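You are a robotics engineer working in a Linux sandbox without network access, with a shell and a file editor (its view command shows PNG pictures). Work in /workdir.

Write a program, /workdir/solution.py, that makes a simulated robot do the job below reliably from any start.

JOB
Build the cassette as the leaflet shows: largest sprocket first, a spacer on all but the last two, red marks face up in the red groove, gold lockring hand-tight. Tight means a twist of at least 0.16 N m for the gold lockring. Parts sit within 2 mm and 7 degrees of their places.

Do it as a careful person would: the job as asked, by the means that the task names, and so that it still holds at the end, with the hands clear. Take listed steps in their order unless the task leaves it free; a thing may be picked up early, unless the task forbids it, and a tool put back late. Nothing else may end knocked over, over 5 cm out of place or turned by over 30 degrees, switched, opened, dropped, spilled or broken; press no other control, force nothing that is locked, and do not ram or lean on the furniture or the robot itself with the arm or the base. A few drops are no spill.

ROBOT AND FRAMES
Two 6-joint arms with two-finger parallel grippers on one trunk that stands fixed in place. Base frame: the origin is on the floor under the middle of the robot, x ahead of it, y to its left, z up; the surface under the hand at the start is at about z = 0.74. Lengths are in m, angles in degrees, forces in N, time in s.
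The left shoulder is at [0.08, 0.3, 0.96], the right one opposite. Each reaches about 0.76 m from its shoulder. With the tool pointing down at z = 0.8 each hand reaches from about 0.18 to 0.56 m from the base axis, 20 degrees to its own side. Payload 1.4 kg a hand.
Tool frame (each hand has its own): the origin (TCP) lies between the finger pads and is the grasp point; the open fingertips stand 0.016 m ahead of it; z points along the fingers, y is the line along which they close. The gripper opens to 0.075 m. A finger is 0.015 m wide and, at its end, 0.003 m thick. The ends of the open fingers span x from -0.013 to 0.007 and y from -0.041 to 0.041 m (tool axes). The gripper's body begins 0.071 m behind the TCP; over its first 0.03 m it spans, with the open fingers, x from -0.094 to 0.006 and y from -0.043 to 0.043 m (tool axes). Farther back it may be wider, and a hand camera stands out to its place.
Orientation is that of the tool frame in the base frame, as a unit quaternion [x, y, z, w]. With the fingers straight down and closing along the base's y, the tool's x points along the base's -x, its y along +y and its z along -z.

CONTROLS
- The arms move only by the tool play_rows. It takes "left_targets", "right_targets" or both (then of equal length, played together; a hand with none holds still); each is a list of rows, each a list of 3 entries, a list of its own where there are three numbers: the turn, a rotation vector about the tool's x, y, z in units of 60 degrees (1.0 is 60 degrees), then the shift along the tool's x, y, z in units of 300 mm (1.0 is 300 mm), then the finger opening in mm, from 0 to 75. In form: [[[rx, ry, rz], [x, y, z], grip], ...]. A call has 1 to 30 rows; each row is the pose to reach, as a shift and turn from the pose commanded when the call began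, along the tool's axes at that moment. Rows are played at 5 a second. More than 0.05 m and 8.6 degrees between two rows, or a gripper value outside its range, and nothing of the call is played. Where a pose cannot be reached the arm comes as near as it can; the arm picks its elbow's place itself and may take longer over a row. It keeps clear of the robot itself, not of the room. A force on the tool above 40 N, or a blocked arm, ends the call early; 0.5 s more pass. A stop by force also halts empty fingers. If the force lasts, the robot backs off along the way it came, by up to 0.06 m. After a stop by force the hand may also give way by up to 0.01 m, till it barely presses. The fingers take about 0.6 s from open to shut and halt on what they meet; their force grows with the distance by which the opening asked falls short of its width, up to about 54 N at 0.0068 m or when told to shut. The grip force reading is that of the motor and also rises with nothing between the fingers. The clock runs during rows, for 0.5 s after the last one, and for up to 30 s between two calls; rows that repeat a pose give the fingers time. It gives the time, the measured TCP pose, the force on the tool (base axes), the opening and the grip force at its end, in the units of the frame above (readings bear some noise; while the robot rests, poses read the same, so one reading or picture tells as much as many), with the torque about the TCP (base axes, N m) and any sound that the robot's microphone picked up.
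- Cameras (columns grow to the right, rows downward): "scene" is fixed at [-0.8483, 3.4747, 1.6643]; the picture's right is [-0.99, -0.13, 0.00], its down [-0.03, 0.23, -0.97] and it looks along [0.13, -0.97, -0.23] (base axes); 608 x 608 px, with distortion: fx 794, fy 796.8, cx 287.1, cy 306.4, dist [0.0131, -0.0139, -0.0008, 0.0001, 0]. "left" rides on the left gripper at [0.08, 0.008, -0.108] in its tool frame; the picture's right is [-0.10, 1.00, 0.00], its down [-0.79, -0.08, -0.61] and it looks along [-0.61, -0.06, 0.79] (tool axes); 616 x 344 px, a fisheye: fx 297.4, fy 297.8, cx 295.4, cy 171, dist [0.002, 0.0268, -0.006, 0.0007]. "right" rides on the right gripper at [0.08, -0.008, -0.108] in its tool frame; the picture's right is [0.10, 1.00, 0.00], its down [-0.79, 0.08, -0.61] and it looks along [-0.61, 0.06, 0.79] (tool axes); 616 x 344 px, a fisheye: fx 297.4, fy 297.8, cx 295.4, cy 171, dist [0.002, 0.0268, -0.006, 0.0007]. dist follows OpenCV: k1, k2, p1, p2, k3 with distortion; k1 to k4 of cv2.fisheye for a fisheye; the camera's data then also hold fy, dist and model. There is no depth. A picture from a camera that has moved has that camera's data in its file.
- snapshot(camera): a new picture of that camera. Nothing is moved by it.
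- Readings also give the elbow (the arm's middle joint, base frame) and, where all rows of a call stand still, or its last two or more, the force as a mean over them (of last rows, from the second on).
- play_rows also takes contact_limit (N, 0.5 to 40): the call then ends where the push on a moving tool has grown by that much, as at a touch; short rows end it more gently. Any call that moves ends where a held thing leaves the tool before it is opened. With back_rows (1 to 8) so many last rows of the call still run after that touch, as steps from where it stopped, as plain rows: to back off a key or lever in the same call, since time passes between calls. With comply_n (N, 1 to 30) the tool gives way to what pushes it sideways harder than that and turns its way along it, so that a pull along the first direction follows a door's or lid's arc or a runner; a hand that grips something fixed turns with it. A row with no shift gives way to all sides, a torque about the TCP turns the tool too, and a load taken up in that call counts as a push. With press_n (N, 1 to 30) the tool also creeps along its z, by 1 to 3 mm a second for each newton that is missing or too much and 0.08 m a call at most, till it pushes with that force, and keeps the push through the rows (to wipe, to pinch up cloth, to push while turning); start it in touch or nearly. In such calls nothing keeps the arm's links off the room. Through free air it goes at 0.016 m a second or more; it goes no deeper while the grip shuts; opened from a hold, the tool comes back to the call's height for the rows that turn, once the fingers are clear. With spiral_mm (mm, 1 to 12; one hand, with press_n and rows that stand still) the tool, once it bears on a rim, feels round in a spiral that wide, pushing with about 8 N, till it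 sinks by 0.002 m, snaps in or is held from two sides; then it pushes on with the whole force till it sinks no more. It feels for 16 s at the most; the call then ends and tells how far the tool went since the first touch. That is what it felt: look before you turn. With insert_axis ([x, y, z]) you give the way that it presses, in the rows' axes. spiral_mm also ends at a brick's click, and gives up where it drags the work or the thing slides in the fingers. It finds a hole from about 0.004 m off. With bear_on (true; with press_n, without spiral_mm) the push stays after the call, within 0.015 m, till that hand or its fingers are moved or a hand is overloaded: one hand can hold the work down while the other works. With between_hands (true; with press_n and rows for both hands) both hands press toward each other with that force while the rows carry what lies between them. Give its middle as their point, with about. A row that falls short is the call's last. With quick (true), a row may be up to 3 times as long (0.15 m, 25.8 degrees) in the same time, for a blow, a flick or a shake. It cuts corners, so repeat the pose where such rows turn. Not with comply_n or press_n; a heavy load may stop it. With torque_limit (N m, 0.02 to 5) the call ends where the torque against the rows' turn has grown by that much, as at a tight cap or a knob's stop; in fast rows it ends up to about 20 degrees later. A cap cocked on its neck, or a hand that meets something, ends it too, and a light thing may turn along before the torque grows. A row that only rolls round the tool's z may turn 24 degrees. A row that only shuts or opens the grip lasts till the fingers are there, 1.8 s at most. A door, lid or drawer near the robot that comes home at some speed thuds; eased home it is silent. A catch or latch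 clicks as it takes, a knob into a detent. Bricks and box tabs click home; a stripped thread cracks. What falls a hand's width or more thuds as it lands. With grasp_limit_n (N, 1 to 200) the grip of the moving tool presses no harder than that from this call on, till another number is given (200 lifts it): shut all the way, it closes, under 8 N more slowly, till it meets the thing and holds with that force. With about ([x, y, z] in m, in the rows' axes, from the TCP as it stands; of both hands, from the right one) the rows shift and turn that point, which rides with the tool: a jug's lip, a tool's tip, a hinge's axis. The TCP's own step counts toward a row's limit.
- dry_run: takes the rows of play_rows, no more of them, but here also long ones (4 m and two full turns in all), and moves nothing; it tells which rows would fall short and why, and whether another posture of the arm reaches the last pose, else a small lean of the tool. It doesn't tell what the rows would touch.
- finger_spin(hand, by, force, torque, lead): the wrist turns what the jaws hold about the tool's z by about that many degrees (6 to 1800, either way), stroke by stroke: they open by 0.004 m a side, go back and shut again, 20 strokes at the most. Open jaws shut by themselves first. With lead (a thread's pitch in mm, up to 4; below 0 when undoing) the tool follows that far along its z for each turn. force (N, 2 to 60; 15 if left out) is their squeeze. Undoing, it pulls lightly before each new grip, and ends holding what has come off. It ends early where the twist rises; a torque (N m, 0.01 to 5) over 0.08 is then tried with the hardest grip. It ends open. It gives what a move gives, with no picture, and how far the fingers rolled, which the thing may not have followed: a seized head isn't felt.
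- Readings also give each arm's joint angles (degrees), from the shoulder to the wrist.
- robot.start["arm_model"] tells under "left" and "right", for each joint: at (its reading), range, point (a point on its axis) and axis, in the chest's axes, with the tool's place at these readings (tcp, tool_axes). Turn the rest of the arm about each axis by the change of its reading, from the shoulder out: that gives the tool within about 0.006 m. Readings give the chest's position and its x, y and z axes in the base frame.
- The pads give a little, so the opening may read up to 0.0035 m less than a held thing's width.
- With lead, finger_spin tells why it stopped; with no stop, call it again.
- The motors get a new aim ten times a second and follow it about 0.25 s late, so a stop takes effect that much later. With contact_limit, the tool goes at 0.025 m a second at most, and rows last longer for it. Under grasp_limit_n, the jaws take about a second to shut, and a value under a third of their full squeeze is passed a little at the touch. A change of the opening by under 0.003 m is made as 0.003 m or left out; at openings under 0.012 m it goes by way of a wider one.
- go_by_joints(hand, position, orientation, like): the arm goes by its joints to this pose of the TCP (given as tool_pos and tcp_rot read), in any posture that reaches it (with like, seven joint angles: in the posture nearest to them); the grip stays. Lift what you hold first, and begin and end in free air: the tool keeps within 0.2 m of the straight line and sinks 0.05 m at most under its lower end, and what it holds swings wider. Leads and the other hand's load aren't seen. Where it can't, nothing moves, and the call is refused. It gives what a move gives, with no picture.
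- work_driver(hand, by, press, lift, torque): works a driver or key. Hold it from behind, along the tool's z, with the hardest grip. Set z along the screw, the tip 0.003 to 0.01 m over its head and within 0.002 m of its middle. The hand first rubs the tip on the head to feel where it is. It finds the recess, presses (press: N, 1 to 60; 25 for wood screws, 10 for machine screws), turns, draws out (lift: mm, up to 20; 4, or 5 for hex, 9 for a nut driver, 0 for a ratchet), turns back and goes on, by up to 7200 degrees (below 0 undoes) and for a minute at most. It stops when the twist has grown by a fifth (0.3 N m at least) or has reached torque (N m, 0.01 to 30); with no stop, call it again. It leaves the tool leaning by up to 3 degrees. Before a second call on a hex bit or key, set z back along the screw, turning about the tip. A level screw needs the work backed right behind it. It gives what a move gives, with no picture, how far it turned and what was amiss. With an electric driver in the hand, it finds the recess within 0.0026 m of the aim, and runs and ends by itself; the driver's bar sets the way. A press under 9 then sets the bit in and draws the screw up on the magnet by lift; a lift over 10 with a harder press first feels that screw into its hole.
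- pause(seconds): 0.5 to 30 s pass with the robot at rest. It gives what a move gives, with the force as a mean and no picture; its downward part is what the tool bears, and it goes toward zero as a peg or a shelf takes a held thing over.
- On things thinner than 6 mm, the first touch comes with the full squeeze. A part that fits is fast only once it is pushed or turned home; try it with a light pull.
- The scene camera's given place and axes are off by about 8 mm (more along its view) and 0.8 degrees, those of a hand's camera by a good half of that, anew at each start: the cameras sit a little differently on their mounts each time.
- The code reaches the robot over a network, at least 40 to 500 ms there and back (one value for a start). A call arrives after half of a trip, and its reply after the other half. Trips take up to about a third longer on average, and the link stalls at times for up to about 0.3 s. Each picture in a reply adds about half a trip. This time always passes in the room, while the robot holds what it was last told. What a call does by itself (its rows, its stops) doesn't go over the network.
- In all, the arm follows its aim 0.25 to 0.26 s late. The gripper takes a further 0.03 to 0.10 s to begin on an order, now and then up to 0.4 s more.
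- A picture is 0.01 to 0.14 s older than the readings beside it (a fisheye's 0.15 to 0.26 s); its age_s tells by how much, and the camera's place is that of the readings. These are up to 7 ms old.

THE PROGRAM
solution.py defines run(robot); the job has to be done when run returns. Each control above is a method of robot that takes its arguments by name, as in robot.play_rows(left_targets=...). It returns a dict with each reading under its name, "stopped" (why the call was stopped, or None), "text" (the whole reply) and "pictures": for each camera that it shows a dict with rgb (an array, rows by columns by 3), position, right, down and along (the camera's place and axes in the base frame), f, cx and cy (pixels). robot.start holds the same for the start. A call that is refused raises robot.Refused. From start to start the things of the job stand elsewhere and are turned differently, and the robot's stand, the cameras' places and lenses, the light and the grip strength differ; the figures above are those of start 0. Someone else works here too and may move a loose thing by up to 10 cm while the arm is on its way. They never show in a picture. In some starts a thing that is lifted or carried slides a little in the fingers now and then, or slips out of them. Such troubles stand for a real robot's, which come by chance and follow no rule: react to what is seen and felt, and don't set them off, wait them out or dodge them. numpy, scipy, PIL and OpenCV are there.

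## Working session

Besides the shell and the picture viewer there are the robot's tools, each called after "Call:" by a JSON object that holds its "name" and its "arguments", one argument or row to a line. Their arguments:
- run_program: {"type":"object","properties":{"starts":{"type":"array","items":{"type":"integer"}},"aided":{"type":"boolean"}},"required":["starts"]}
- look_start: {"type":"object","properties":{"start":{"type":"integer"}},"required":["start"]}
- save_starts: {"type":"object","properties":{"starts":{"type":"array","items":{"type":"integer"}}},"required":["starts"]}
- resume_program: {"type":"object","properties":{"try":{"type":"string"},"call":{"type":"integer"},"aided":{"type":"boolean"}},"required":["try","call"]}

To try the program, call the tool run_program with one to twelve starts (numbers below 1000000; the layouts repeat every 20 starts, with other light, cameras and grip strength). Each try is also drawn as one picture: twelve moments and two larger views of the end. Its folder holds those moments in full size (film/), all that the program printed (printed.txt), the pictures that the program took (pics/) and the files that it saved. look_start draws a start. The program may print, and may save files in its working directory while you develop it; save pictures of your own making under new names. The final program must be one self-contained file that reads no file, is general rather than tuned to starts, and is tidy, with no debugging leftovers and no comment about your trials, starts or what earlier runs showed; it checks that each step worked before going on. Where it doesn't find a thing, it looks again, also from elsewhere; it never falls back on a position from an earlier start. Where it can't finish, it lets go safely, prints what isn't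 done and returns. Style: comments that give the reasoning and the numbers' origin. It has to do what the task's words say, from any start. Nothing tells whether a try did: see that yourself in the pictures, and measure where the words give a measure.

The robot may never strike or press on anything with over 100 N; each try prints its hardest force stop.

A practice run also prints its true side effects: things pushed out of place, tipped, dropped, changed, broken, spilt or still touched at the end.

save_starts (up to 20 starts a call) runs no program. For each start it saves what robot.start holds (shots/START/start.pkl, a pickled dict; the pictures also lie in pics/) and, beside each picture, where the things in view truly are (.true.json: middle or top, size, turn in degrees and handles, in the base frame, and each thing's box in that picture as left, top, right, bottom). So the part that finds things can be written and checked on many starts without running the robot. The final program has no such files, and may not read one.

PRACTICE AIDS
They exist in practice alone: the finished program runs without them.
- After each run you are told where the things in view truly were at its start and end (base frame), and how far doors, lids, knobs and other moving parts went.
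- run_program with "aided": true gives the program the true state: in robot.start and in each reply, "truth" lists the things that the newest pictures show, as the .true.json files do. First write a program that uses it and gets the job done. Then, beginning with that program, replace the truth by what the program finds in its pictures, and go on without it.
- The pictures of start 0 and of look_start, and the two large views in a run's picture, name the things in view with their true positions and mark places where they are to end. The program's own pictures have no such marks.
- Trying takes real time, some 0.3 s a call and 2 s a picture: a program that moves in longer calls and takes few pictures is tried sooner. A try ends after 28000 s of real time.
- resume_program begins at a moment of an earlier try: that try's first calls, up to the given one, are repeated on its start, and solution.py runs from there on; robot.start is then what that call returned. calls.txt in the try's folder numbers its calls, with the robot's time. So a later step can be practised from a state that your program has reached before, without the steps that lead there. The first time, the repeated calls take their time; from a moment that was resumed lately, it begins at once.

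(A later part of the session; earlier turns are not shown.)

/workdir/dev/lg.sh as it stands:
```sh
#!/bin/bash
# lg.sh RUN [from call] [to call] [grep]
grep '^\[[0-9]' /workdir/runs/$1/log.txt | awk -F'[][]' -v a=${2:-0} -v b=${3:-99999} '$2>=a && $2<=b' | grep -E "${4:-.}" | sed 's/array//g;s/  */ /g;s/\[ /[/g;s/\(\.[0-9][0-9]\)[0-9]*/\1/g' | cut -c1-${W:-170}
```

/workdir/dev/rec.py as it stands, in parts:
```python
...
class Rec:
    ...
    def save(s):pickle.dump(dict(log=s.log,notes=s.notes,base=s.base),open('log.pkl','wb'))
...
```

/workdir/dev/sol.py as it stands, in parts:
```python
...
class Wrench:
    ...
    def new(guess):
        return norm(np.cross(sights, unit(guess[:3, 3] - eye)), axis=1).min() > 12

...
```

Call:
{"name": "run_program", "arguments": {
  "starts": [115,116,117,118,119,120,121,122,123,124,125,126],
  "aided": false
}}

```text
start 115: the program ran to its end; ended at 1848 s after 665 calls; force stops 0; side effects: none; picture: runs/034_start115/film.png
truly, at the start (base frame, m): thirty-two-tooth sprocket middle [0.536, 0.215, 0.822], turned -90.0 degrees; cassette spacer middle [0.346, 0.092, 0.763], turned -90.0 degrees; twenty-eight-tooth sprocket middle [0.516, -0.275, 0.814], turned -90.0 degrees; cassette spacer middle [0.421, 0.092, 0.763], turned -90.0 degrees; twenty-four-tooth sprocket middle [0.466, 0.215, 0.806], turned -90.0 degrees; cassette spacer middle [0.496, 0.092, 0.763], turned -90.0 degrees; twenty-one-tooth sprocket middle [0.436, -0.275, 0.8], turned -90.0 degrees; cassette spacer middle [0.346, -0.152, 0.763], turned -90.0 degrees; eighteen-tooth sprocket middle [0.401, 0.214, 0.795], turned -90.0 degrees; cassette spacer middle [0.421, -0.152, 0.763], turned -90.0 degrees; sixteen-tooth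 sprocket middle [0.361, -0.277, 0.791], turned -90.0 degrees; cassette spacer middle [0.496, -0.152, 0.763], turned -90.0 degrees; fourteen-tooth sprocket middle [0.341, 0.213, 0.787], turned -90.0 degrees; twelve-tooth sprocket middle [0.356, 0.012, 0.764], turned -90.0 degrees; gold lockring middle [0.356, -0.072, 0.764], turned -90.0 degrees; red t-shirt middle [0.458, -0.576, 0.77], its own corners (two of the hem, then the upper outer ends) [[0.551, -0.503, 0.743], [0.414, -0.539, 0.742], [0.418, -0.559, 0.754], [0.541, -0.587, 0.741]], the middle of its top edge [0.398, -0.611, 0.745], 19% lying open
truly, at the end (base frame, m): thirty-two-tooth sprocket middle [0.502, -0.03, 0.885], turned 90.0 degrees; twenty-eight-tooth sprocket middle [0.502, -0.03, 0.89], turned 90.0 degrees; twenty-four-tooth sprocket middle [0.502, -0.03, 0.894], turned 90.0 degrees; twenty-one-tooth sprocket middle [0.502, -0.03, 0.899], turned 90.0 degrees; eighteen-tooth sprocket middle [0.502, -0.03, 0.904], turned 90.0 degrees; sixteen-tooth sprocket middle [0.502, -0.03, 0.908], turned 90.0 degrees; fourteen-tooth sprocket middle [0.502, -0.03, 0.913], turned 90.0 degrees; twelve-tooth sprocket middle [0.502, -0.03, 0.916], turned 90.0 degrees; gold lockring middle [0.502, -0.03, 0.918], turned -165.0 degrees; red t-shirt middle [0.458, -0.576, 0.77], its own corners (two of the hem, then the upper outer ends) [[0.551, -0.503, 0.743], [0.414, -0.539, 0.742], [0.418, -0.559, 0.754], [0.541, -0.587, 0.741]], the middle of its top edge [0.398, -0.611, 0.745], 19% lying open; hub stand middle [0.502, -0.03, 0.835], turned -90.0 degrees; cassette parts board middle [0.446, -0.03, 0.758], turned -90.0 degrees
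Trying again: the lockring hasn't caught the thread.
The cassette is built and its lockring is tight.

start 116: the program ran to its end; ended at 1608 s after 632 calls; force stops 0; side effects: none; picture: runs/034_start116/film.png
truly, at the start (base frame, m): thirty-two-tooth sprocket middle [0.536, 0.215, 0.822], turned -90.0 degrees; cassette spacer middle [0.346, 0.092, 0.763], turned -90.0 degrees; twenty-eight-tooth sprocket middle [0.516, -0.275, 0.814], turned -90.0 degrees; cassette spacer middle [0.421, 0.092, 0.763], turned -90.0 degrees; twenty-four-tooth sprocket middle [0.466, 0.215, 0.806], turned -90.0 degrees; cassette spacer middle [0.496, 0.092, 0.763], turned -90.0 degrees; twenty-one-tooth sprocket middle [0.436, -0.275, 0.8], turned -90.0 degrees; cassette spacer middle [0.346, -0.152, 0.763], turned -90.0 degrees; eighteen-tooth sprocket middle [0.401, 0.214, 0.795], turned -90.0 degrees; cassette spacer middle [0.421, -0.152, 0.763], turned -90.0 degrees; sixteen-tooth sprocket middle [0.361, -0.277, 0.791], turned -90.0 degrees; cassette spacer middle [0.496, -0.152, 0.763], turned -90.0 degrees; fourteen-tooth sprocket middle [0.341, 0.213, 0.787], turned -90.0 degrees; twelve-tooth sprocket middle [0.356, 0.012, 0.764], turned -90.0 degrees; gold lockring middle [0.356, -0.072, 0.764], turned -90.0 degrees; red t-shirt middle [0.458, -0.576, 0.77], its own corners (two of the hem, then the upper outer ends) [[0.551, -0.503, 0.743], [0.414, -0.539, 0.742], [0.418, -0.559, 0.754], [0.541, -0.587, 0.741]], the middle of its top edge [0.398, -0.611, 0.745], 19% lying open
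truly, at the end (base frame, m): thirty-two-tooth sprocket middle [0.501, -0.03, 0.885], turned 90.0 degrees; twenty-eight-tooth sprocket middle [0.502, -0.03, 0.89], turned 90.0 degrees; twenty-four-tooth sprocket middle [0.502, -0.03, 0.894], turned 90.0 degrees; twenty-one-tooth sprocket middle [0.501, -0.03, 0.899], turned 90.0 degrees; eighteen-tooth sprocket middle [0.501, -0.03, 0.904], turned 90.0 degrees; sixteen-tooth sprocket middle [0.501, -0.03, 0.908], turned 90.0 degrees; fourteen-tooth sprocket middle [0.501, -0.03, 0.913], turned 90.0 degrees; twelve-tooth sprocket middle [0.501, -0.03, 0.916], turned 90.0 degrees; gold lockring middle [0.501, -0.03, 0.918], turned -161.0 degrees; red t-shirt middle [0.458, -0.576, 0.77], its own corners (two of the hem, then the upper outer ends) [[0.551, -0.503, 0.743], [0.414, -0.539, 0.742], [0.418, -0.559, 0.754], [0.541, -0.587, 0.741]], the middle of its top edge [0.398, -0.611, 0.745], 19% lying open; hub stand middle [0.501, -0.03, 0.835], turned -90.0 degrees; cassette parts board middle [0.446, -0.03, 0.758], turned -90.0 degrees
The cassette is built and its lockring is tight.

start 117: the program ran to its end; ended at 1606 s after 612 calls; force stops 0; side effects: none; picture: runs/034_start117/film.png
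truly, at the start (base frame, m): thirty-two-tooth sprocket middle [0.536, 0.215, 0.822], turned -90.0 degrees; cassette spacer middle [0.346, 0.092, 0.763], turned -90.0 degrees; twenty-eight-tooth sprocket middle [0.516, -0.275, 0.814], turned -90.0 degrees; cassette spacer middle [0.421, 0.092, 0.763], turned -90.0 degrees; twenty-four-tooth sprocket middle [0.466, 0.215, 0.806], turned -90.0 degrees; cassette spacer middle [0.496, 0.092, 0.763], turned -90.0 degrees; twenty-one-tooth sprocket middle [0.436, -0.275, 0.8], turned -90.0 degrees; cassette spacer middle [0.346, -0.152, 0.763], turned -90.0 degrees; eighteen-tooth sprocket middle [0.401, 0.214, 0.795], turned -90.0 degrees; cassette spacer middle [0.421, -0.152, 0.763], turned -90.0 degrees; sixteen-tooth sprocket middle [0.361, -0.277, 0.791], turned -90.0 degrees; cassette spacer middle [0.496, -0.152, 0.763], turned -90.0 degrees; fourteen-tooth sprocket middle [0.341, 0.213, 0.787], turned -90.0 degrees; twelve-tooth sprocket middle [0.356, 0.012, 0.764], turned -90.0 degrees; gold lockring middle [0.356, -0.072, 0.764], turned -90.0 degrees; red t-shirt middle [0.458, -0.576, 0.77], its own corners (two of the hem, then the upper outer ends) [[0.551, -0.503, 0.743], [0.414, -0.539, 0.742], [0.418, -0.559, 0.754], [0.541, -0.587, 0.741]], the middle of its top edge [0.398, -0.611, 0.745], 19% lying open
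truly, at the end (base frame, m): thirty-two-tooth sprocket middle [0.501, -0.03, 0.885], turned 90.0 degrees; twenty-eight-tooth sprocket middle [0.501, -0.03, 0.89], turned 90.0 degrees; twenty-four-tooth sprocket middle [0.501, -0.03, 0.894], turned 89.0 degrees; twenty-one-tooth sprocket middle [0.501, -0.03, 0.899], turned 90.0 degrees; eighteen-tooth sprocket middle [0.501, -0.03, 0.904], turned 90.0 degrees; sixteen-tooth sprocket middle [0.501, -0.03, 0.908], turned 90.0 degrees; cassette spacer middle [0.501, -0.03, 0.911], turned -140.0 degrees; fourteen-tooth sprocket middle [0.501, -0.03, 0.913], turned 90.0 degrees; twelve-tooth sprocket middle [0.501, -0.03, 0.916], turned 90.0 degrees; gold lockring middle [0.501, -0.03, 0.918], turned 176.0 degrees; red t-shirt middle [0.458, -0.576, 0.77], its own corners (two of the hem, then the upper outer ends) [[0.551, -0.503, 0.743], [0.414, -0.539, 0.742], [0.418, -0.559, 0.754], [0.541, -0.587, 0.741]], the middle of its top edge [0.398, -0.611, 0.745], 19% lying open; hub stand middle [0.501, -0.03, 0.835], turned -90.0 degrees; cassette parts board middle [0.446, -0.03, 0.758], turned -90.0 degrees
The cassette is built and its lockring is tight.

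start 118: the program ran to its end; ended at 1424 s after 521 calls; force stops 0; side effects: none; picture: runs/034_start118/film.png
truly, at the start (base frame, m): thirty-two-tooth sprocket middle [0.536, 0.215, 0.822], turned -90.0 degrees; cassette spacer middle [0.346, 0.092, 0.763], turned -90.0 degrees; twenty-eight-tooth sprocket middle [0.516, -0.275, 0.814], turned -90.0 degrees; cassette spacer middle [0.421, 0.092, 0.763], turned -90.0 degrees; twenty-four-tooth sprocket middle [0.466, 0.215, 0.806], turned -90.0 degrees; cassette spacer middle [0.496, 0.092, 0.763], turned -90.0 degrees; twenty-one-tooth sprocket middle [0.436, -0.275, 0.8], turned -90.0 degrees; cassette spacer middle [0.346, -0.152, 0.763], turned -90.0 degrees; eighteen-tooth sprocket middle [0.401, 0.214, 0.795], turned -90.0 degrees; cassette spacer middle [0.421, -0.152, 0.763], turned -90.0 degrees; sixteen-tooth sprocket middle [0.361, -0.277, 0.791], turned -90.0 degrees; cassette spacer middle [0.496, -0.152, 0.763], turned -90.0 degrees; fourteen-tooth sprocket middle [0.341, 0.213, 0.787], turned -90.0 degrees; twelve-tooth sprocket middle [0.356, 0.012, 0.764], turned -90.0 degrees; gold lockring middle [0.356, -0.072, 0.764], turned -90.0 degrees; red t-shirt middle [0.458, -0.576, 0.77], its own corners (two of the hem, then the upper outer ends) [[0.551, -0.503, 0.743], [0.414, -0.539, 0.742], [0.418, -0.559, 0.754], [0.541, -0.587, 0.741]], the middle of its top edge [0.398, -0.611, 0.745], 19% lying open
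truly, at the end (base frame, m): thirty-two-tooth sprocket middle [0.501, -0.03, 0.885], turned 90.0 degrees; twenty-eight-tooth sprocket middle [0.501, -0.03, 0.89], turned 90.0 degrees; twenty-four-tooth sprocket middle [0.501, -0.03, 0.894], turned 90.0 degrees; twenty-one-tooth sprocket middle [0.501, -0.029, 0.899], turned 90.0 degrees; eighteen-tooth sprocket middle [0.501, -0.029, 0.904], turned 90.0 degrees; sixteen-tooth sprocket middle [0.501, -0.029, 0.908], turned 90.0 degrees; cassette spacer middle [0.517, -0.116, 0.753], turned 25.0 degrees; fourteen-tooth sprocket middle [0.341, 0.214, 0.787], turned -90.0 degrees; twelve-tooth sprocket middle [0.358, 0.012, 0.764], turned 93.0 degrees; gold lockring middle [0.356, -0.072, 0.764], turned -90.0 degrees; red t-shirt middle [0.458, -0.576, 0.77], its own corners (two of the hem, then the upper outer ends) [[0.551, -0.503, 0.743], [0.414, -0.539, 0.742], [0.418, -0.559, 0.754], [0.541, -0.587, 0.741]], the middle of its top edge [0.398, -0.611, 0.745], 19% lying open; hub stand middle [0.501, -0.03, 0.835], turned -90.0 degrees; cassette parts board middle [0.446, -0.03, 0.758], turned -90.0 degrees
Trying again: the right hand was stopped on its way: stopped in row 3 (right hand): the held thing left the tool; the commanded pose is now the measured one.
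Trying again: the right hand came down on something.
Trying again: the right hand came down on something.
Trying again: the spacer lies where no hand can take it.
Trying again: the spacer lies where no hand can take it.
Trying again: the spacer lies where no hand can take it.
Trying again: the spacer lies where no hand can take it.
Trying again: the spacer lies where no hand can take it.
Trying again: the spacer lies where no hand can take it.
Trying again: the spacer lies where no hand can take it.
Trying again: the spacer lies where no hand can take it.
Trying again: the right hand came down on something.
Trying again: the spacer lies where no hand can take it.
Trying again: the spacer lies where no hand can take it.
Trying again: the spacer lies where no hand can take it.
Trying again: the spacer lies where no hand can take it.
Trying again: the spacer lies where no hand can take it.
Trying again: the spacer lies where no hand can take it.
Trying again: the spacer lies where no hand can take it.
Trying again: the spacer lies where no hand can take it.
Stopped: the spacer couldn't be put on. Not done: its spacer, the 14-tooth sprocket, the smallest sprocket, the lockring.

start 119: the program ran to its end; ended at 1562 s after 604 calls; force stops 0; side effects: none; picture: runs/034_start119/film.png
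truly, at the start (base frame, m): thirty-two-tooth sprocket middle [0.536, 0.215, 0.822], turned -90.0 degrees; cassette spacer middle [0.346, 0.092, 0.763], turned -90.0 degrees; twenty-eight-tooth sprocket middle [0.516, -0.275, 0.814], turned -90.0 degrees; cassette spacer middle [0.421, 0.092, 0.763], turned -90.0 degrees; twenty-four-tooth sprocket middle [0.466, 0.215, 0.806], turned -90.0 degrees; cassette spacer middle [0.496, 0.092, 0.763], turned -90.0 degrees; twenty-one-tooth sprocket middle [0.436, -0.275, 0.8], turned -90.0 degrees; cassette spacer middle [0.346, -0.152, 0.763], turned -90.0 degrees; eighteen-tooth sprocket middle [0.401, 0.214, 0.795], turned -90.0 degrees; cassette spacer middle [0.421, -0.152, 0.763], turned -90.0 degrees; sixteen-tooth sprocket middle [0.361, -0.277, 0.791], turned -90.0 degrees; cassette spacer middle [0.496, -0.152, 0.763], turned -90.0 degrees; fourteen-tooth sprocket middle [0.341, 0.213, 0.787], turned -90.0 degrees; twelve-tooth sprocket middle [0.356, 0.012, 0.764], turned -90.0 degrees; gold lockring middle [0.356, -0.072, 0.764], turned -90.0 degrees; red t-shirt middle [0.458, -0.576, 0.77], its own corners (two of the hem, then the upper outer ends) [[0.551, -0.503, 0.743], [0.414, -0.539, 0.742], [0.418, -0.559, 0.754], [0.541, -0.587, 0.741]], the middle of its top edge [0.398, -0.611, 0.745], 19% lying open
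truly, at the end (base frame, m): thirty-two-tooth sprocket middle [0.501, -0.03, 0.885], turned 91.0 degrees; twenty-eight-tooth sprocket middle [0.501, -0.03, 0.89], turned 90.0 degrees; twenty-four-tooth sprocket middle [0.501, -0.03, 0.894], turned 90.0 degrees; twenty-one-tooth sprocket middle [0.501, -0.03, 0.899], turned 90.0 degrees; eighteen-tooth sprocket middle [0.501, -0.03, 0.904], turned 90.0 degrees; sixteen-tooth sprocket middle [0.501, -0.03, 0.908], turned 90.0 degrees; cassette spacer middle [0.501, -0.03, 0.911], turned -127.0 degrees; fourteen-tooth sprocket middle [0.501, -0.03, 0.913], turned 90.0 degrees; twelve-tooth sprocket middle [0.501, -0.03, 0.916], turned 90.0 degrees; gold lockring middle [0.501, -0.03, 0.918], turned -177.0 degrees; red t-shirt middle [0.458, -0.576, 0.77], its own corners (two of the hem, then the upper outer ends) [[0.551, -0.503, 0.743], [0.414, -0.539, 0.742], [0.418, -0.559, 0.754], [0.541, -0.587, 0.741]], the middle of its top edge [0.398, -0.611, 0.745], 19% lying open; hub stand middle [0.501, -0.03, 0.835], turned -90.0 degrees; cassette parts board middle [0.446, -0.03, 0.758], turned -90.0 degrees
The cassette is built and its lockring is tight.

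start 120: the program ran to its end; ended at 1880 s after 760 calls; force stops 0; side effects: none; picture: runs/034_start120/film.png
truly, at the start (base frame, m): thirty-two-tooth sprocket middle [0.636, 0.265, 0.822], turned -90.0 degrees; cassette spacer middle [0.446, 0.142, 0.763], turned -90.0 degrees; twenty-eight-tooth sprocket middle [0.616, -0.225, 0.814], turned -90.0 degrees; cassette spacer middle [0.521, 0.142, 0.763], turned -90.0 degrees; twenty-four-tooth sprocket middle [0.566, 0.265, 0.806], turned -90.0 degrees; cassette spacer middle [0.596, 0.142, 0.763], turned -90.0 degrees; twenty-one-tooth sprocket middle [0.536, -0.225, 0.8], turned -90.0 degrees; cassette spacer middle [0.446, -0.102, 0.763], turned -90.0 degrees; eighteen-tooth sprocket middle [0.501, 0.264, 0.795], turned -90.0 degrees; cassette spacer middle [0.521, -0.102, 0.763], turned -90.0 degrees; sixteen-tooth sprocket middle [0.461, -0.227, 0.791], turned -90.0 degrees; cassette spacer middle [0.596, -0.102, 0.763], turned -90.0 degrees; fourteen-tooth sprocket middle [0.441, 0.263, 0.787], turned -90.0 degrees; twelve-tooth sprocket middle [0.456, 0.062, 0.764], turned -90.0 degrees; gold lockring middle [0.456, -0.022, 0.764], turned -90.0 degrees; red t-shirt middle [0.558, -0.526, 0.77], its own corners (two of the hem, then the upper outer ends) [[0.651, -0.453, 0.743], [0.514, -0.489, 0.742], [0.518, -0.509, 0.754], [0.641, -0.537, 0.741]], the middle of its top edge [0.498, -0.561, 0.745], 19% lying open
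truly, at the end (base frame, m): thirty-two-tooth sprocket middle [0.593, 0.016, 0.885], turned 89.0 degrees; twenty-eight-tooth sprocket middle [0.592, 0.016, 0.89], turned 89.0 degrees; twenty-four-tooth sprocket middle [0.592, 0.016, 0.894], turned 89.0 degrees; twenty-one-tooth sprocket middle [0.593, 0.016, 0.899], turned 89.0 degrees; eighteen-tooth sprocket middle [0.592, 0.016, 0.904], turned 89.0 degrees; sixteen-tooth sprocket middle [0.593, 0.016, 0.908], turned 89.0 degrees; fourteen-tooth sprocket middle [0.593, 0.016, 0.913], turned 89.0 degrees; twelve-tooth sprocket middle [0.593, 0.016, 0.916], turned 89.0 degrees; gold lockring middle [0.593, 0.017, 0.918], turned 160.0 degrees; red t-shirt middle [0.558, -0.526, 0.77], its own corners (two of the hem, then the upper outer ends) [[0.651, -0.453, 0.743], [0.514, -0.489, 0.742], [0.518, -0.509, 0.754], [0.641, -0.537, 0.741]], the middle of its top edge [0.498, -0.561, 0.745], 19% lying open
The cassette is built and its lockring is tight.

start 121: the program ran to its end; ended at 1674 s after 649 calls; force stops 0; side effects: none; picture: runs/034_start121/film.png
truly, at the start (base frame, m): thirty-two-tooth sprocket middle [0.536, 0.265, 0.822], turned -90.0 degrees; cassette spacer middle [0.346, 0.142, 0.763], turned -90.0 degrees; twenty-eight-tooth sprocket middle [0.516, -0.225, 0.814], turned -90.0 degrees; cassette spacer middle [0.421, 0.142, 0.763], turned -90.0 degrees; twenty-four-tooth sprocket middle [0.466, 0.265, 0.806], turned -90.0 degrees; cassette spacer middle [0.496, 0.142, 0.763], turned -90.0 degrees; twenty-one-tooth sprocket middle [0.436, -0.225, 0.8], turned -90.0 degrees; cassette spacer middle [0.346, -0.102, 0.763], turned -90.0 degrees; eighteen-tooth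 sprocket middle [0.401, 0.264, 0.795], turned -90.0 degrees; cassette spacer middle [0.421, -0.102, 0.763], turned -90.0 degrees; sixteen-tooth sprocket middle [0.361, -0.227, 0.791], turned -90.0 degrees; cassette spacer middle [0.496, -0.102, 0.763], turned -90.0 degrees; fourteen-tooth sprocket middle [0.341, 0.263, 0.787], turned -90.0 degrees; twelve-tooth sprocket middle [0.356, 0.062, 0.764], turned -90.0 degrees; gold lockring middle [0.356, -0.022, 0.764], turned -90.0 degrees; red t-shirt middle [0.458, -0.526, 0.77], its own corners (two of the hem, then the upper outer ends) [[0.551, -0.453, 0.743], [0.414, -0.489, 0.742], [0.418, -0.509, 0.754], [0.541, -0.537, 0.741]], the middle of its top edge [0.398, -0.561, 0.745], 19% lying open
truly, at the end (base frame, m): thirty-two-tooth sprocket middle [0.502, 0.02, 0.885], turned 90.0 degrees; twenty-eight-tooth sprocket middle [0.502, 0.02, 0.89], turned 90.0 degrees; twenty-four-tooth sprocket middle [0.502, 0.02, 0.894], turned 90.0 degrees; twenty-one-tooth sprocket middle [0.502, 0.02, 0.899], turned 90.0 degrees; cassette spacer middle [0.502, 0.02, 0.892], turned -83.0 degrees; eighteen-tooth sprocket middle [0.502, 0.02, 0.904], turned 90.0 degrees; sixteen-tooth sprocket middle [0.502, 0.02, 0.908], turned 90.0 degrees; cassette spacer middle [0.502, 0.02, 0.911], turned -126.0 degrees; fourteen-tooth sprocket middle [0.502, 0.02, 0.913], turned 90.0 degrees; twelve-tooth sprocket middle [0.502, 0.02, 0.916], turned 90.0 degrees; gold lockring middle [0.502, 0.02, 0.918], turned -180.0 degrees; red t-shirt middle [0.458, -0.526, 0.77], its own corners (two of the hem, then the upper outer ends) [[0.551, -0.453, 0.743], [0.414, -0.489, 0.742], [0.418, -0.509, 0.754], [0.541, -0.537, 0.741]], the middle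 of its top edge [0.398, -0.561, 0.745], 19% lying open; hub stand middle [0.502, 0.02, 0.835], turned -90.0 degrees; cassette parts board middle [0.446, 0.02, 0.758], turned -90.0 degrees
The cassette is built and its lockring is tight.

start 122: the program ran to its end; ended at 1924 s after 729 calls; force stops 0; side effects: none; picture: runs/034_start122/film.png
truly, at the start (base frame, m): thirty-two-tooth sprocket middle [0.586, 0.215, 0.822], turned -90.0 degrees; cassette spacer middle [0.396, 0.092, 0.763], turned -90.0 degrees; twenty-eight-tooth sprocket middle [0.566, -0.275, 0.814], turned -90.0 degrees; cassette spacer middle [0.471, 0.092, 0.763], turned -90.0 degrees; twenty-four-tooth sprocket middle [0.516, 0.215, 0.806], turned -90.0 degrees; cassette spacer middle [0.546, 0.092, 0.763], turned -90.0 degrees; twenty-one-tooth sprocket middle [0.486, -0.275, 0.8], turned -90.0 degrees; cassette spacer middle [0.396, -0.152, 0.763], turned -90.0 degrees; eighteen-tooth sprocket middle [0.451, 0.214, 0.795], turned -90.0 degrees; cassette spacer middle [0.471, -0.152, 0.763], turned -90.0 degrees; sixteen-tooth sprocket middle [0.411, -0.277, 0.791], turned -90.0 degrees; cassette spacer middle [0.546, -0.152, 0.763], turned -90.0 degrees; fourteen-tooth sprocket middle [0.391, 0.213, 0.787], turned -90.0 degrees; twelve-tooth sprocket middle [0.406, 0.012, 0.764], turned -90.0 degrees; gold lockring middle [0.406, -0.072, 0.764], turned -90.0 degrees; red t-shirt middle [0.508, -0.576, 0.77], its own corners (two of the hem, then the upper outer ends) [[0.601, -0.503, 0.743], [0.464, -0.539, 0.742], [0.468, -0.559, 0.754], [0.591, -0.587, 0.741]], the middle of its top edge [0.448, -0.611, 0.745], 19% lying open
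truly, at the end (base frame, m): thirty-two-tooth sprocket middle [0.541, -0.028, 0.885], turned 91.0 degrees; twenty-eight-tooth sprocket middle [0.541, -0.028, 0.89], turned 91.0 degrees; twenty-four-tooth sprocket middle [0.541, -0.028, 0.894], turned 91.0 degrees; twenty-one-tooth sprocket middle [0.541, -0.028, 0.899], turned 91.0 degrees; cassette spacer middle [0.541, -0.028, 0.892], turned -84.0 degrees; eighteen-tooth sprocket middle [0.541, -0.028, 0.904], turned 91.0 degrees; sixteen-tooth sprocket middle [0.541, -0.028, 0.908], turned 91.0 degrees; cassette spacer middle [0.541, -0.028, 0.911], turned -121.0 degrees; fourteen-tooth sprocket middle [0.541, -0.028, 0.913], turned 91.0 degrees; twelve-tooth sprocket middle [0.541, -0.028, 0.916], turned 91.0 degrees; gold lockring middle [0.542, -0.028, 0.918], turned -163.0 degrees; red t-shirt middle [0.508, -0.576, 0.77], its own corners (two of the hem, then the upper outer ends) [[0.601, -0.503, 0.743], [0.464, -0.539, 0.742], [0.468, -0.559, 0.754], [0.591, -0.587, 0.741]], the middle of its top edge [0.448, -0.611, 0.745], 19% lying open; hub stand middle [0.542, -0.028, 0.835], turned -89.0 degrees; cassette parts board middle [0.487, -0.029, 0.758], turned -89.0 degrees
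Trying again: the lockring's flange isn't in the fingers.
The cassette is built and its lockring is tight.

start 123: the program ran to its end; ended at 1665 s after 654 calls; force stops 0; side effects: none; picture: runs/034_start123/film.png
truly, at the start (base frame, m): thirty-two-tooth sprocket middle [0.536, 0.215, 0.822], turned -90.0 degrees; cassette spacer middle [0.346, 0.092, 0.763], turned -90.0 degrees; twenty-eight-tooth sprocket middle [0.516, -0.275, 0.814], turned -90.0 degrees; cassette spacer middle [0.421, 0.092, 0.763], turned -90.0 degrees; twenty-four-tooth sprocket middle [0.466, 0.215, 0.806], turned -90.0 degrees; cassette spacer middle [0.496, 0.092, 0.763], turned -90.0 degrees; twenty-one-tooth sprocket middle [0.436, -0.275, 0.8], turned -90.0 degrees; cassette spacer middle [0.346, -0.152, 0.763], turned -90.0 degrees; eighteen-tooth sprocket middle [0.401, 0.214, 0.795], turned -90.0 degrees; cassette spacer middle [0.421, -0.152, 0.763], turned -90.0 degrees; sixteen-tooth sprocket middle [0.361, -0.277, 0.791], turned -90.0 degrees; cassette spacer middle [0.496, -0.152, 0.763], turned -90.0 degrees; fourteen-tooth sprocket middle [0.341, 0.213, 0.787], turned -90.0 degrees; twelve-tooth sprocket middle [0.356, 0.012, 0.764], turned -90.0 degrees; gold lockring middle [0.356, -0.072, 0.764], turned -90.0 degrees; red t-shirt middle [0.458, -0.576, 0.77], its own corners (two of the hem, then the upper outer ends) [[0.551, -0.503, 0.743], [0.414, -0.539, 0.742], [0.418, -0.559, 0.754], [0.541, -0.587, 0.741]], the middle of its top edge [0.398, -0.611, 0.745], 19% lying open
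truly, at the end (base frame, m): thirty-two-tooth sprocket middle [0.502, -0.03, 0.885], turned 89.0 degrees; twenty-eight-tooth sprocket middle [0.502, -0.03, 0.89], turned 90.0 degrees; twenty-four-tooth sprocket middle [0.502, -0.03, 0.894], turned 89.0 degrees; twenty-one-tooth sprocket middle [0.502, -0.03, 0.899], turned 90.0 degrees; eighteen-tooth sprocket middle [0.502, -0.03, 0.904], turned 90.0 degrees; sixteen-tooth sprocket middle [0.502, -0.03, 0.908], turned 90.0 degrees; fourteen-tooth sprocket middle [0.502, -0.03, 0.913], turned 90.0 degrees; twelve-tooth sprocket middle [0.502, -0.03, 0.916], turned 90.0 degrees; gold lockring middle [0.501, -0.03, 0.918], turned -151.0 degrees; red t-shirt middle [0.458, -0.576, 0.77], its own corners (two of the hem, then the upper outer ends) [[0.551, -0.503, 0.743], [0.414, -0.539, 0.742], [0.418, -0.559, 0.754], [0.541, -0.587, 0.741]], the middle of its top edge [0.398, -0.611, 0.745], 19% lying open; hub stand middle [0.501, -0.03, 0.835], turned -90.0 degrees; cassette parts board middle [0.446, -0.03, 0.758], turned -90.0 degrees
Trying again: the 28-tooth sprocket isn't in its rack.
Trying again: the right hand was stopped: stopped in row 8 (right hand): the held thing left the tool; the commanded pose is now the measured one.
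The cassette is built and its lockring is tight.

start 124: the program ran to its end; ended at 2272 s after 824 calls; force stops 0; side effects: none; picture: runs/034_start124/film.png
truly, at the start (base frame, m): thirty-two-tooth sprocket middle [0.636, 0.265, 0.822], turned -90.0 degrees; cassette spacer middle [0.446, 0.142, 0.763], turned -90.0 degrees; twenty-eight-tooth sprocket middle [0.616, -0.225, 0.814], turned -90.0 degrees; cassette spacer middle [0.521, 0.142, 0.763], turned -90.0 degrees; twenty-four-tooth sprocket middle [0.566, 0.265, 0.806], turned -90.0 degrees; cassette spacer middle [0.596, 0.142, 0.763], turned -90.0 degrees; twenty-one-tooth sprocket middle [0.536, -0.225, 0.8], turned -90.0 degrees; cassette spacer middle [0.446, -0.102, 0.763], turned -90.0 degrees; eighteen-tooth sprocket middle [0.501, 0.264, 0.795], turned -90.0 degrees; cassette spacer middle [0.521, -0.102, 0.763], turned -90.0 degrees; sixteen-tooth sprocket middle [0.461, -0.227, 0.791], turned -90.0 degrees; cassette spacer middle [0.596, -0.102, 0.763], turned -90.0 degrees; fourteen-tooth sprocket middle [0.441, 0.263, 0.787], turned -90.0 degrees; twelve-tooth sprocket middle [0.456, 0.062, 0.764], turned -90.0 degrees; gold lockring middle [0.456, -0.022, 0.764], turned -90.0 degrees; red t-shirt middle [0.558, -0.526, 0.77], its own corners (two of the hem, then the upper outer ends) [[0.651, -0.453, 0.743], [0.514, -0.489, 0.742], [0.518, -0.509, 0.754], [0.641, -0.537, 0.741]], the middle of its top edge [0.498, -0.561, 0.745], 19% lying open
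truly, at the end (base frame, m): thirty-two-tooth sprocket middle [0.589, 0.018, 0.885], turned 90.0 degrees; twenty-eight-tooth sprocket middle [0.589, 0.018, 0.89], turned 90.0 degrees; twenty-four-tooth sprocket middle [0.589, 0.018, 0.894], turned 89.0 degrees; twenty-one-tooth sprocket middle [0.589, 0.018, 0.899], turned 90.0 degrees; eighteen-tooth sprocket middle [0.589, 0.018, 0.904], turned 90.0 degrees; sixteen-tooth sprocket middle [0.589, 0.018, 0.908], turned 90.0 degrees; fourteen-tooth sprocket middle [0.589, 0.018, 0.913], turned 90.0 degrees; twelve-tooth sprocket middle [0.589, 0.018, 0.916], turned 90.0 degrees; gold lockring middle [0.589, 0.018, 0.918], turned 173.0 degrees; red t-shirt middle [0.558, -0.526, 0.77], its own corners (two of the hem, then the upper outer ends) [[0.651, -0.453, 0.743], [0.514, -0.489, 0.742], [0.518, -0.509, 0.754], [0.641, -0.537, 0.741]], the middle of its top edge [0.498, -0.561, 0.745], 19% lying open
Trying again: the spacer isn't on its peg.
The cassette is built and its lockring is tight.

start 125: the program ran to its end; ended at 1993 s after 671 calls; force stops 0; side effects: none; picture: runs/034_start125/film.png
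truly, at the start (base frame, m): thirty-two-tooth sprocket middle [0.536, 0.265, 0.822], turned -90.0 degrees; cassette spacer middle [0.346, 0.142, 0.763], turned -90.0 degrees; twenty-eight-tooth sprocket middle [0.516, -0.225, 0.814], turned -90.0 degrees; cassette spacer middle [0.421, 0.142, 0.763], turned -90.0 degrees; twenty-four-tooth sprocket middle [0.466, 0.265, 0.806], turned -90.0 degrees; cassette spacer middle [0.496, 0.142, 0.763], turned -90.0 degrees; twenty-one-tooth sprocket middle [0.436, -0.225, 0.8], turned -90.0 degrees; cassette spacer middle [0.346, -0.102, 0.763], turned -90.0 degrees; eighteen-tooth sprocket middle [0.401, 0.264, 0.795], turned -90.0 degrees; cassette spacer middle [0.421, -0.102, 0.763], turned -90.0 degrees; sixteen-tooth sprocket middle [0.361, -0.227, 0.791], turned -90.0 degrees; cassette spacer middle [0.496, -0.102, 0.763], turned -90.0 degrees; fourteen-tooth sprocket middle [0.341, 0.263, 0.787], turned -90.0 degrees; twelve-tooth sprocket middle [0.356, 0.062, 0.764], turned -90.0 degrees; gold lockring middle [0.356, -0.022, 0.764], turned -90.0 degrees; red t-shirt middle [0.458, -0.526, 0.77], its own corners (two of the hem, then the upper outer ends) [[0.551, -0.453, 0.743], [0.414, -0.489, 0.742], [0.418, -0.509, 0.754], [0.541, -0.537, 0.741]], the middle of its top edge [0.398, -0.561, 0.745], 19% lying open
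truly, at the end (base frame, m): thirty-two-tooth sprocket middle [0.501, 0.02, 0.885], turned 90.0 degrees; twenty-eight-tooth sprocket middle [0.501, 0.02, 0.89], turned 90.0 degrees; twenty-four-tooth sprocket middle [0.501, 0.02, 0.894], turned 91.0 degrees; twenty-one-tooth sprocket middle [0.501, 0.02, 0.899], turned 90.0 degrees; cassette spacer middle [0.501, 0.02, 0.892], turned -89.0 degrees; eighteen-tooth sprocket middle [0.501, 0.02, 0.904], turned 90.0 degrees; sixteen-tooth sprocket middle [0.501, 0.02, 0.908], turned 90.0 degrees; cassette spacer middle [0.501, 0.02, 0.911], turned -139.0 degrees; fourteen-tooth sprocket middle [0.501, 0.02, 0.913], turned 90.0 degrees; twelve-tooth sprocket middle [0.501, 0.02, 0.916], turned 90.0 degrees; gold lockring middle [0.501, 0.02, 0.918], turned 170.0 degrees; red t-shirt middle [0.458, -0.526, 0.77], its own corners (two of the hem, then the upper outer ends) [[0.551, -0.453, 0.743], [0.414, -0.489, 0.742], [0.418, -0.509, 0.754], [0.541, -0.537, 0.741]], the middle of its top edge [0.398, -0.561, 0.745], 19% lying open; hub stand middle [0.501, 0.02, 0.835], turned -90.0 degrees; cassette parts board middle [0.446, 0.02, 0.758], turned -90.0 degrees
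Trying again: the right hand was stopped on its way: stopped in row 26 (right hand): the held thing left the tool; the commanded pose is now the measured one.
The cassette is built and its lockring is tight.

start 126: the program ran to its end; ended at 2303 s after 857 calls; force stops 0; side effects: none; picture: runs/034_start126/film.png
truly, at the start (base frame, m): thirty-two-tooth sprocket middle [0.586, 0.215, 0.822], turned -90.0 degrees; cassette spacer middle [0.396, 0.092, 0.763], turned -90.0 degrees; twenty-eight-tooth sprocket middle [0.566, -0.275, 0.814], turned -90.0 degrees; cassette spacer middle [0.471, 0.092, 0.763], turned -90.0 degrees; twenty-four-tooth sprocket middle [0.516, 0.215, 0.806], turned -90.0 degrees; cassette spacer middle [0.546, 0.092, 0.763], turned -90.0 degrees; twenty-one-tooth sprocket middle [0.486, -0.275, 0.8], turned -90.0 degrees; cassette spacer middle [0.396, -0.152, 0.763], turned -90.0 degrees; eighteen-tooth sprocket middle [0.451, 0.214, 0.795], turned -90.0 degrees; cassette spacer middle [0.471, -0.152, 0.763], turned -90.0 degrees; sixteen-tooth sprocket middle [0.411, -0.277, 0.791], turned -90.0 degrees; cassette spacer middle [0.546, -0.152, 0.763], turned -90.0 degrees; fourteen-tooth sprocket middle [0.391, 0.213, 0.787], turned -90.0 degrees; twelve-tooth sprocket middle [0.406, 0.012, 0.764], turned -90.0 degrees; gold lockring middle [0.406, -0.072, 0.764], turned -90.0 degrees; red t-shirt middle [0.508, -0.576, 0.77], its own corners (two of the hem, then the upper outer ends) [[0.601, -0.503, 0.743], [0.464, -0.539, 0.742], [0.468, -0.559, 0.754], [0.591, -0.587, 0.741]], the middle of its top edge [0.448, -0.611, 0.745], 19% lying open
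truly, at the end (base frame, m): thirty-two-tooth sprocket middle [0.545, -0.03, 0.885], turned 90.0 degrees; twenty-eight-tooth sprocket middle [0.545, -0.03, 0.89], turned 90.0 degrees; twenty-four-tooth sprocket middle [0.545, -0.03, 0.894], turned 90.0 degrees; twenty-one-tooth sprocket middle [0.545, -0.03, 0.899], turned 90.0 degrees; cassette spacer middle [0.545, -0.03, 0.892], turned -81.0 degrees; eighteen-tooth sprocket middle [0.545, -0.03, 0.904], turned 90.0 degrees; sixteen-tooth sprocket middle [0.545, -0.03, 0.908], turned 90.0 degrees; cassette spacer middle [0.545, -0.03, 0.911], turned -130.0 degrees; fourteen-tooth sprocket middle [0.545, -0.03, 0.913], turned 90.0 degrees; twelve-tooth sprocket middle [0.545, -0.03, 0.916], turned 90.0 degrees; gold lockring middle [0.545, -0.03, 0.918], turned -161.0 degrees; red t-shirt middle [0.508, -0.576, 0.77], its own corners (two of the hem, then the upper outer ends) [[0.601, -0.503, 0.743], [0.464, -0.539, 0.742], [0.468, -0.559, 0.754], [0.591, -0.587, 0.741]], the middle of its top edge [0.448, -0.611, 0.745], 19% lying open; hub stand middle [0.545, -0.03, 0.835], turned -90.0 degrees; cassette parts board middle [0.49, -0.03, 0.758], turned -90.0 degrees
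Trying again: the left hand was stopped on its way: stopped in row 8 (right hand): the held thing left the tool; the commanded pose is now the measured one.
Trying again: the lockring's flange isn't in the fingers.
The cassette is built and its lockring is tight.
```

```bash
cd /workdir
ls runs/034_start118 runs/034_start118/film; ls runs/034_start118/pics | tail -8; sed -n 1,3p runs/034_start118/calls.txt | cut -c1-200; grep -n -i "left the tool" runs/034_start118/calls.txt | cut -c1-200
```

```text
runs/034_start118:
calls.txt
film
film.png
pics
printed.txt
solution.py

runs/034_start118/film:
00_0s.png
01_44s.png
02_85s.png
03_155s.png
04_227s.png
05_324s.png
06_466s.png
07_646s.png
08_838s.png
09_1038s.png
10_1219s.png
11_1424s.png
569_right.json
569_right.png
571_right.json
571_right.png
575_right.json
575_right.png
577_right.json
577_right.png
1 0.8 s go_by_joints
2 4.5 s play_rows
3 8.5 s play_rows
```

View /workdir/runs/034_start118/film.png

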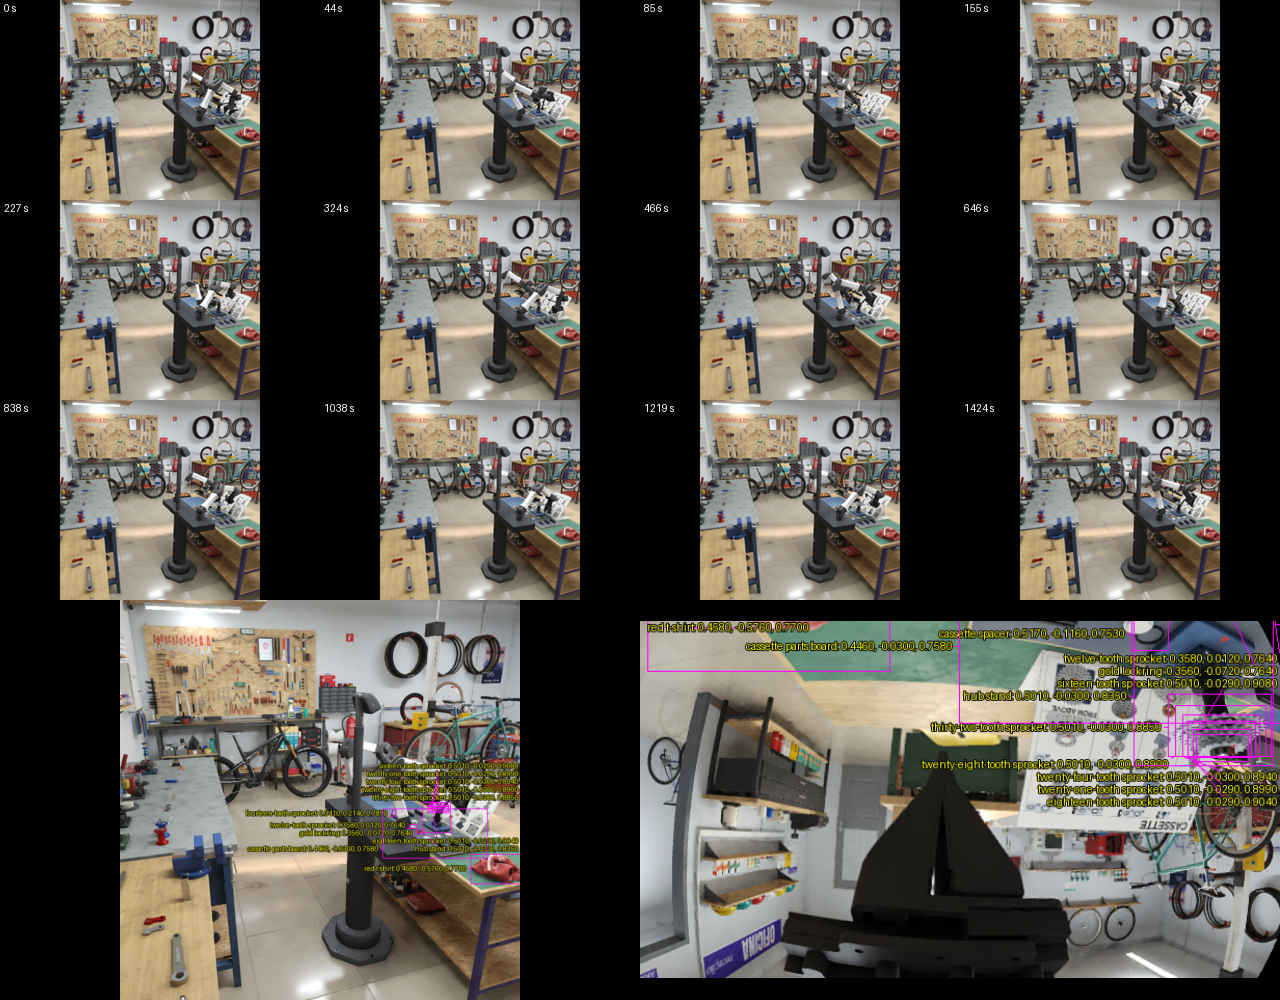

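```bash
cd /workdir && ls runs/034_start118/pics/*.png | wc -l; ls runs/034_start118/pics/*.png | tail -52 | xargs -n1 basename | tr '\n' ' '; python - <<'E'
from PIL import Image
import glob
P=sorted(glob.glob('runs/034_start118/pics/*.png'))
ims=[Image.open(p) for p in (P[-1],P[-2])]
W=Image.new('RGB',(1232,688+344))
W.paste(ims[0].resize((1232,688),Image.LANCZOS),(0,0));W.paste(ims[1],(0,688));W.save('view/a.png')
E
tail -5 runs/034_start118/calls.txt
```

```text
128
346_left.png 384_right.png 388_right.png 390_right.png 395_right.png 397_right.png 409_left.png 412_left.png 415_left.png 420_left.png 422_right.png 439_right.png 441_right.png 446_right.png 453_right.png 455_right.png 459_right.png 467_right.png 469_right.png 473_right.png 475_right.png 479_right.png 482_right.png 486_right.png 488_right.png 492_right.png 494_right.png 499_right.png 501_right.png 505_right.png 507_right.png 511_right.png 513_right.png 518_right.png 520_right.png 524_right.png 531_right.png 533_right.png 537_right.png 540_right.png 544_right.png 546_right.png 550_right.png 552_right.png 556_right.png 558_right.png 563_right.png 565_right.png 569_right.png 571_right.png 575_right.png 577_right.png 517 1413.5 s snapshot
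518 1417.9 s play_rows
519 1418.1 s snapshot
520 1423.4 s play_rows
521 1424.3 s go_by_joints
```

View /workdir/view/a.png

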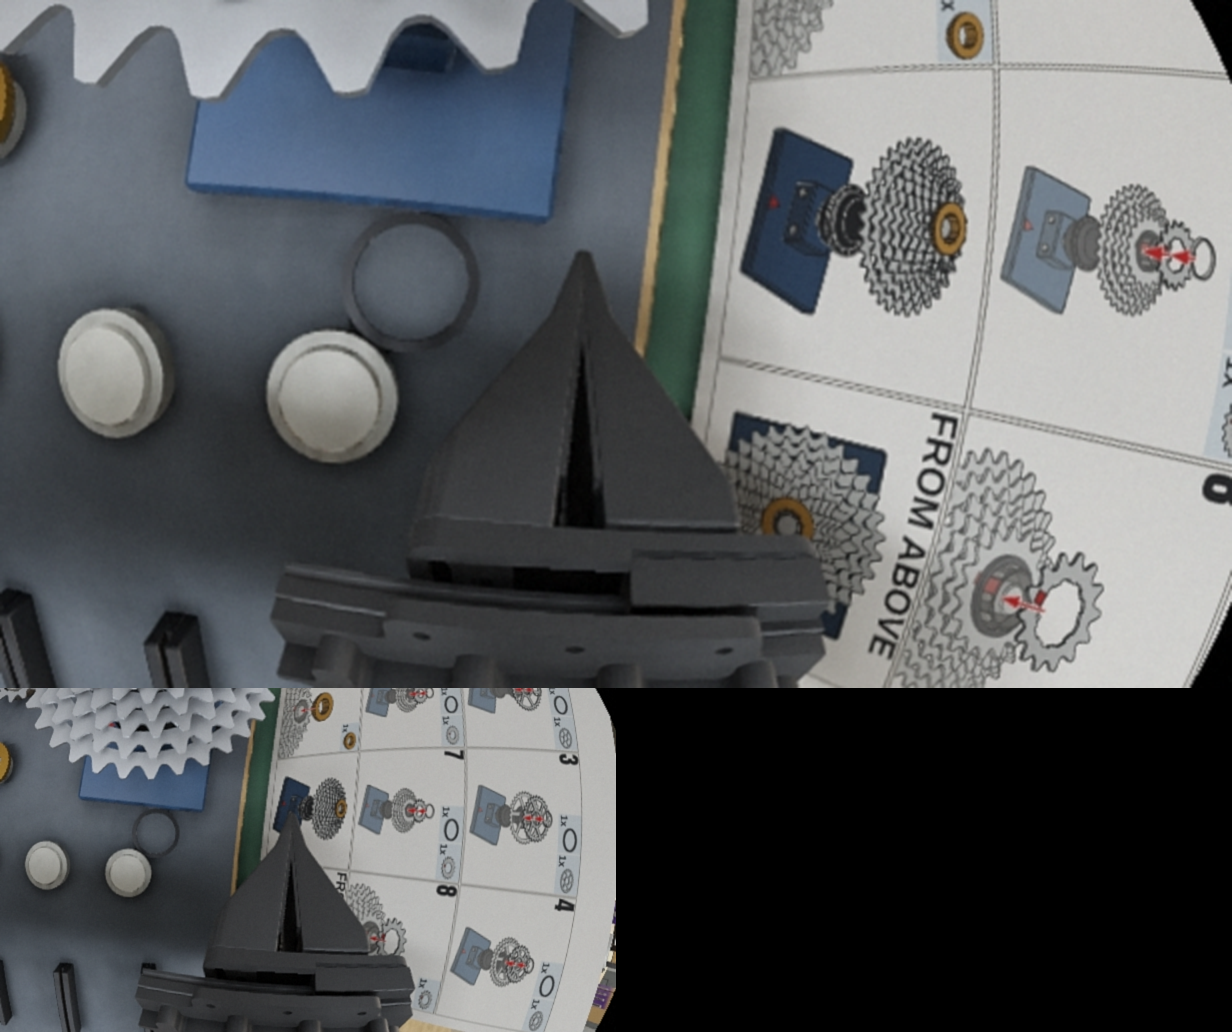

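```bash
cd /workdir && for s in 103 105 109 113; do echo == $s; W=150 dev/lg.sh 033_start$s 0 9999 "stroke|twist" | tail -7; done; grep -n "say(\"stroke\|say(\"twist" src/k_hub.py | cut -c1-260; ls runs/033_start103 runs/031_start79 runs/032_start97; tail -22 runs/034_start123/calls.txt | tr '\n' ';'
```

```text
== 103
[605] twist [-0.02 0.21 0.15] [2.8 -0.5 1.7] 1.9 35.2
[606] twist [0.04 -0.02 0.2 ] [1. -1.5 1.2] 4.4 35.2
[607] twist [0.02 0.06 0.1 ] [1.6 0.5 1.6] 6.8 35.2
[608] twist [0.01 0.18 0.2 ] [2.2 -0.9 1.2] 9.2 35.2
[609] twist [0.03 0.01 0.23] [1.8 -1.6 1.5] 11.5 35.2
[610] twist [0.03 0.28 0.34] [2.4 -1.3 1.9] 13.6 35.2
[611] twist [0.03 0.16 0.58] [2. -1.2 0.8] 15.3 35.2
== 105
[640] stroke True 110 34.9 [0.02 -0.11 0.03] [1.3 1.58 -5.5 -0.18 0.03 -0.18]
[648] stroke True 110 34.9 [0.35 -0.13 0.06] [-0.95 2.85 -8.6 -1.09 0.58 0.74]
[656] stroke True 110 35.5 [0. 0.05 0.13] [-1.17 1.49 -5.96 0.17 0.33 -0.34]
[664] stroke False 49 0.0 [-0.02 -0.04 0.06] [0. 0. 0. 0. 0. 0.]
[684] twist [0.01 0.01 0.27] [1.9 -0.2 0.4] 1.6 37.40
[685] twist [0.01 0.03 0.32] [1.6 -0.2 0.9] 4.1 37.40
[686] twist [0. 0.19 0.56] [2.9 -0.5 0.3] 5.5 37.40
== 109
[572] stroke True 123 34.8 [0.04 -0.05 0.03] [-1.96 -0.23 -5.25 -0.1 0.36 -0.56]
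[580] stroke True 123 34.8 [-0.07 0.1 0.06] [-2.96 -1.03 -5.11 -0.29 0.57 -0.19]
[589] stroke True 123 34.8 [-0.17 0.16 0.05] [-2.06 -1.22 -4.81 -0.4 0.46 -0.85]
[597] stroke True 123 34.8 [-0.18 0.17 0.05] [-1.6 -1.34 -6.25 -0.22 0.57 -0.91]
[608] stroke True 123 34.8 [-0.11 0.08 0.05] [-2.87 -0.82 -4.62 -0.49 0.63 -0.54]
[620] stroke False 97 0.0 [0. 0.03 -0.04] [0. 0. 0. 0. 0. 0.]
[632] twist [0. -0.07 0.58] [0.2 -1.1 1.3] 1.2 36.3
== 113
[550] stroke True 132 35.1 [0.18 -0.16 0. ] [2.68 1.81 -4.62 0.03 -0.42 -0.28]
[557] stroke False 72 0.0 [-0.02 0.01 -0.01] [0. 0. 0. 0. 0. 0.]
[569] twist [-0.03 0.06 0.21] [2.5 -0.5 1.2] 1.7 35.1
[570] twist [0.02 0.07 0.23] [2.2 -0.6 1.5] 3.7 35.1
[571] twist [0.04 0. 0.19] [1.4 -0.5 0.4] 6.4 35.1
[572] twist [-0.03 0.15 0.37] [0.9 -0.8 1.6] 8.7 35.1
[573] twist [-0.02 0.16 0.5 ] [1.7 -1.1 1.3] 10.6 35.1
224:        say("stroke", free, round(difference(before, arm.true())[5]), arm.opening, arm.torque, arm.lag())  #D
268:            say("twist", arm.torque, arm.force, difference(before, arm.true())[5].round(1), arm.opening)  #D
runs/031_start79:
calls.txt
film
film.png
log.pkl
log.txt
pics
printed.txt
solution.py

runs/032_start97:
calls.txt
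film
film.png
log.pkl
log.txt
pics
printed.txt
solution.py

runs/033_start103:
calls.txt
film
film.png
log.pkl
log.txt
pics
printed.txt
solution.py
633 1614.8 s play_rows;634 1616.2 s play_rows;635 1618.3 s play_rows;636 1624.9 s play_rows;637 1626.7 s play_rows;638 1627.6 s go_by_joints;639 1629.8 s play_rows;640 1636.5 s play_rows;641 1637.5 s play_rows;642 1639.5 s play_rows;643 1642.4 s play_rows;644 1644.0 s play_rows;645 1646.1 s play_rows;646 1647.5 s play_rows;647 1648.9 s play_rows;648 1651.0 s play_rows;649 1652.6 s play_rows;650 1654.7 s play_rows;651 1658.3 s play_rows;652 1660.1 s play_rows;653 1664.4 s play_rows;654 1665.3 s go_by_joints;
```

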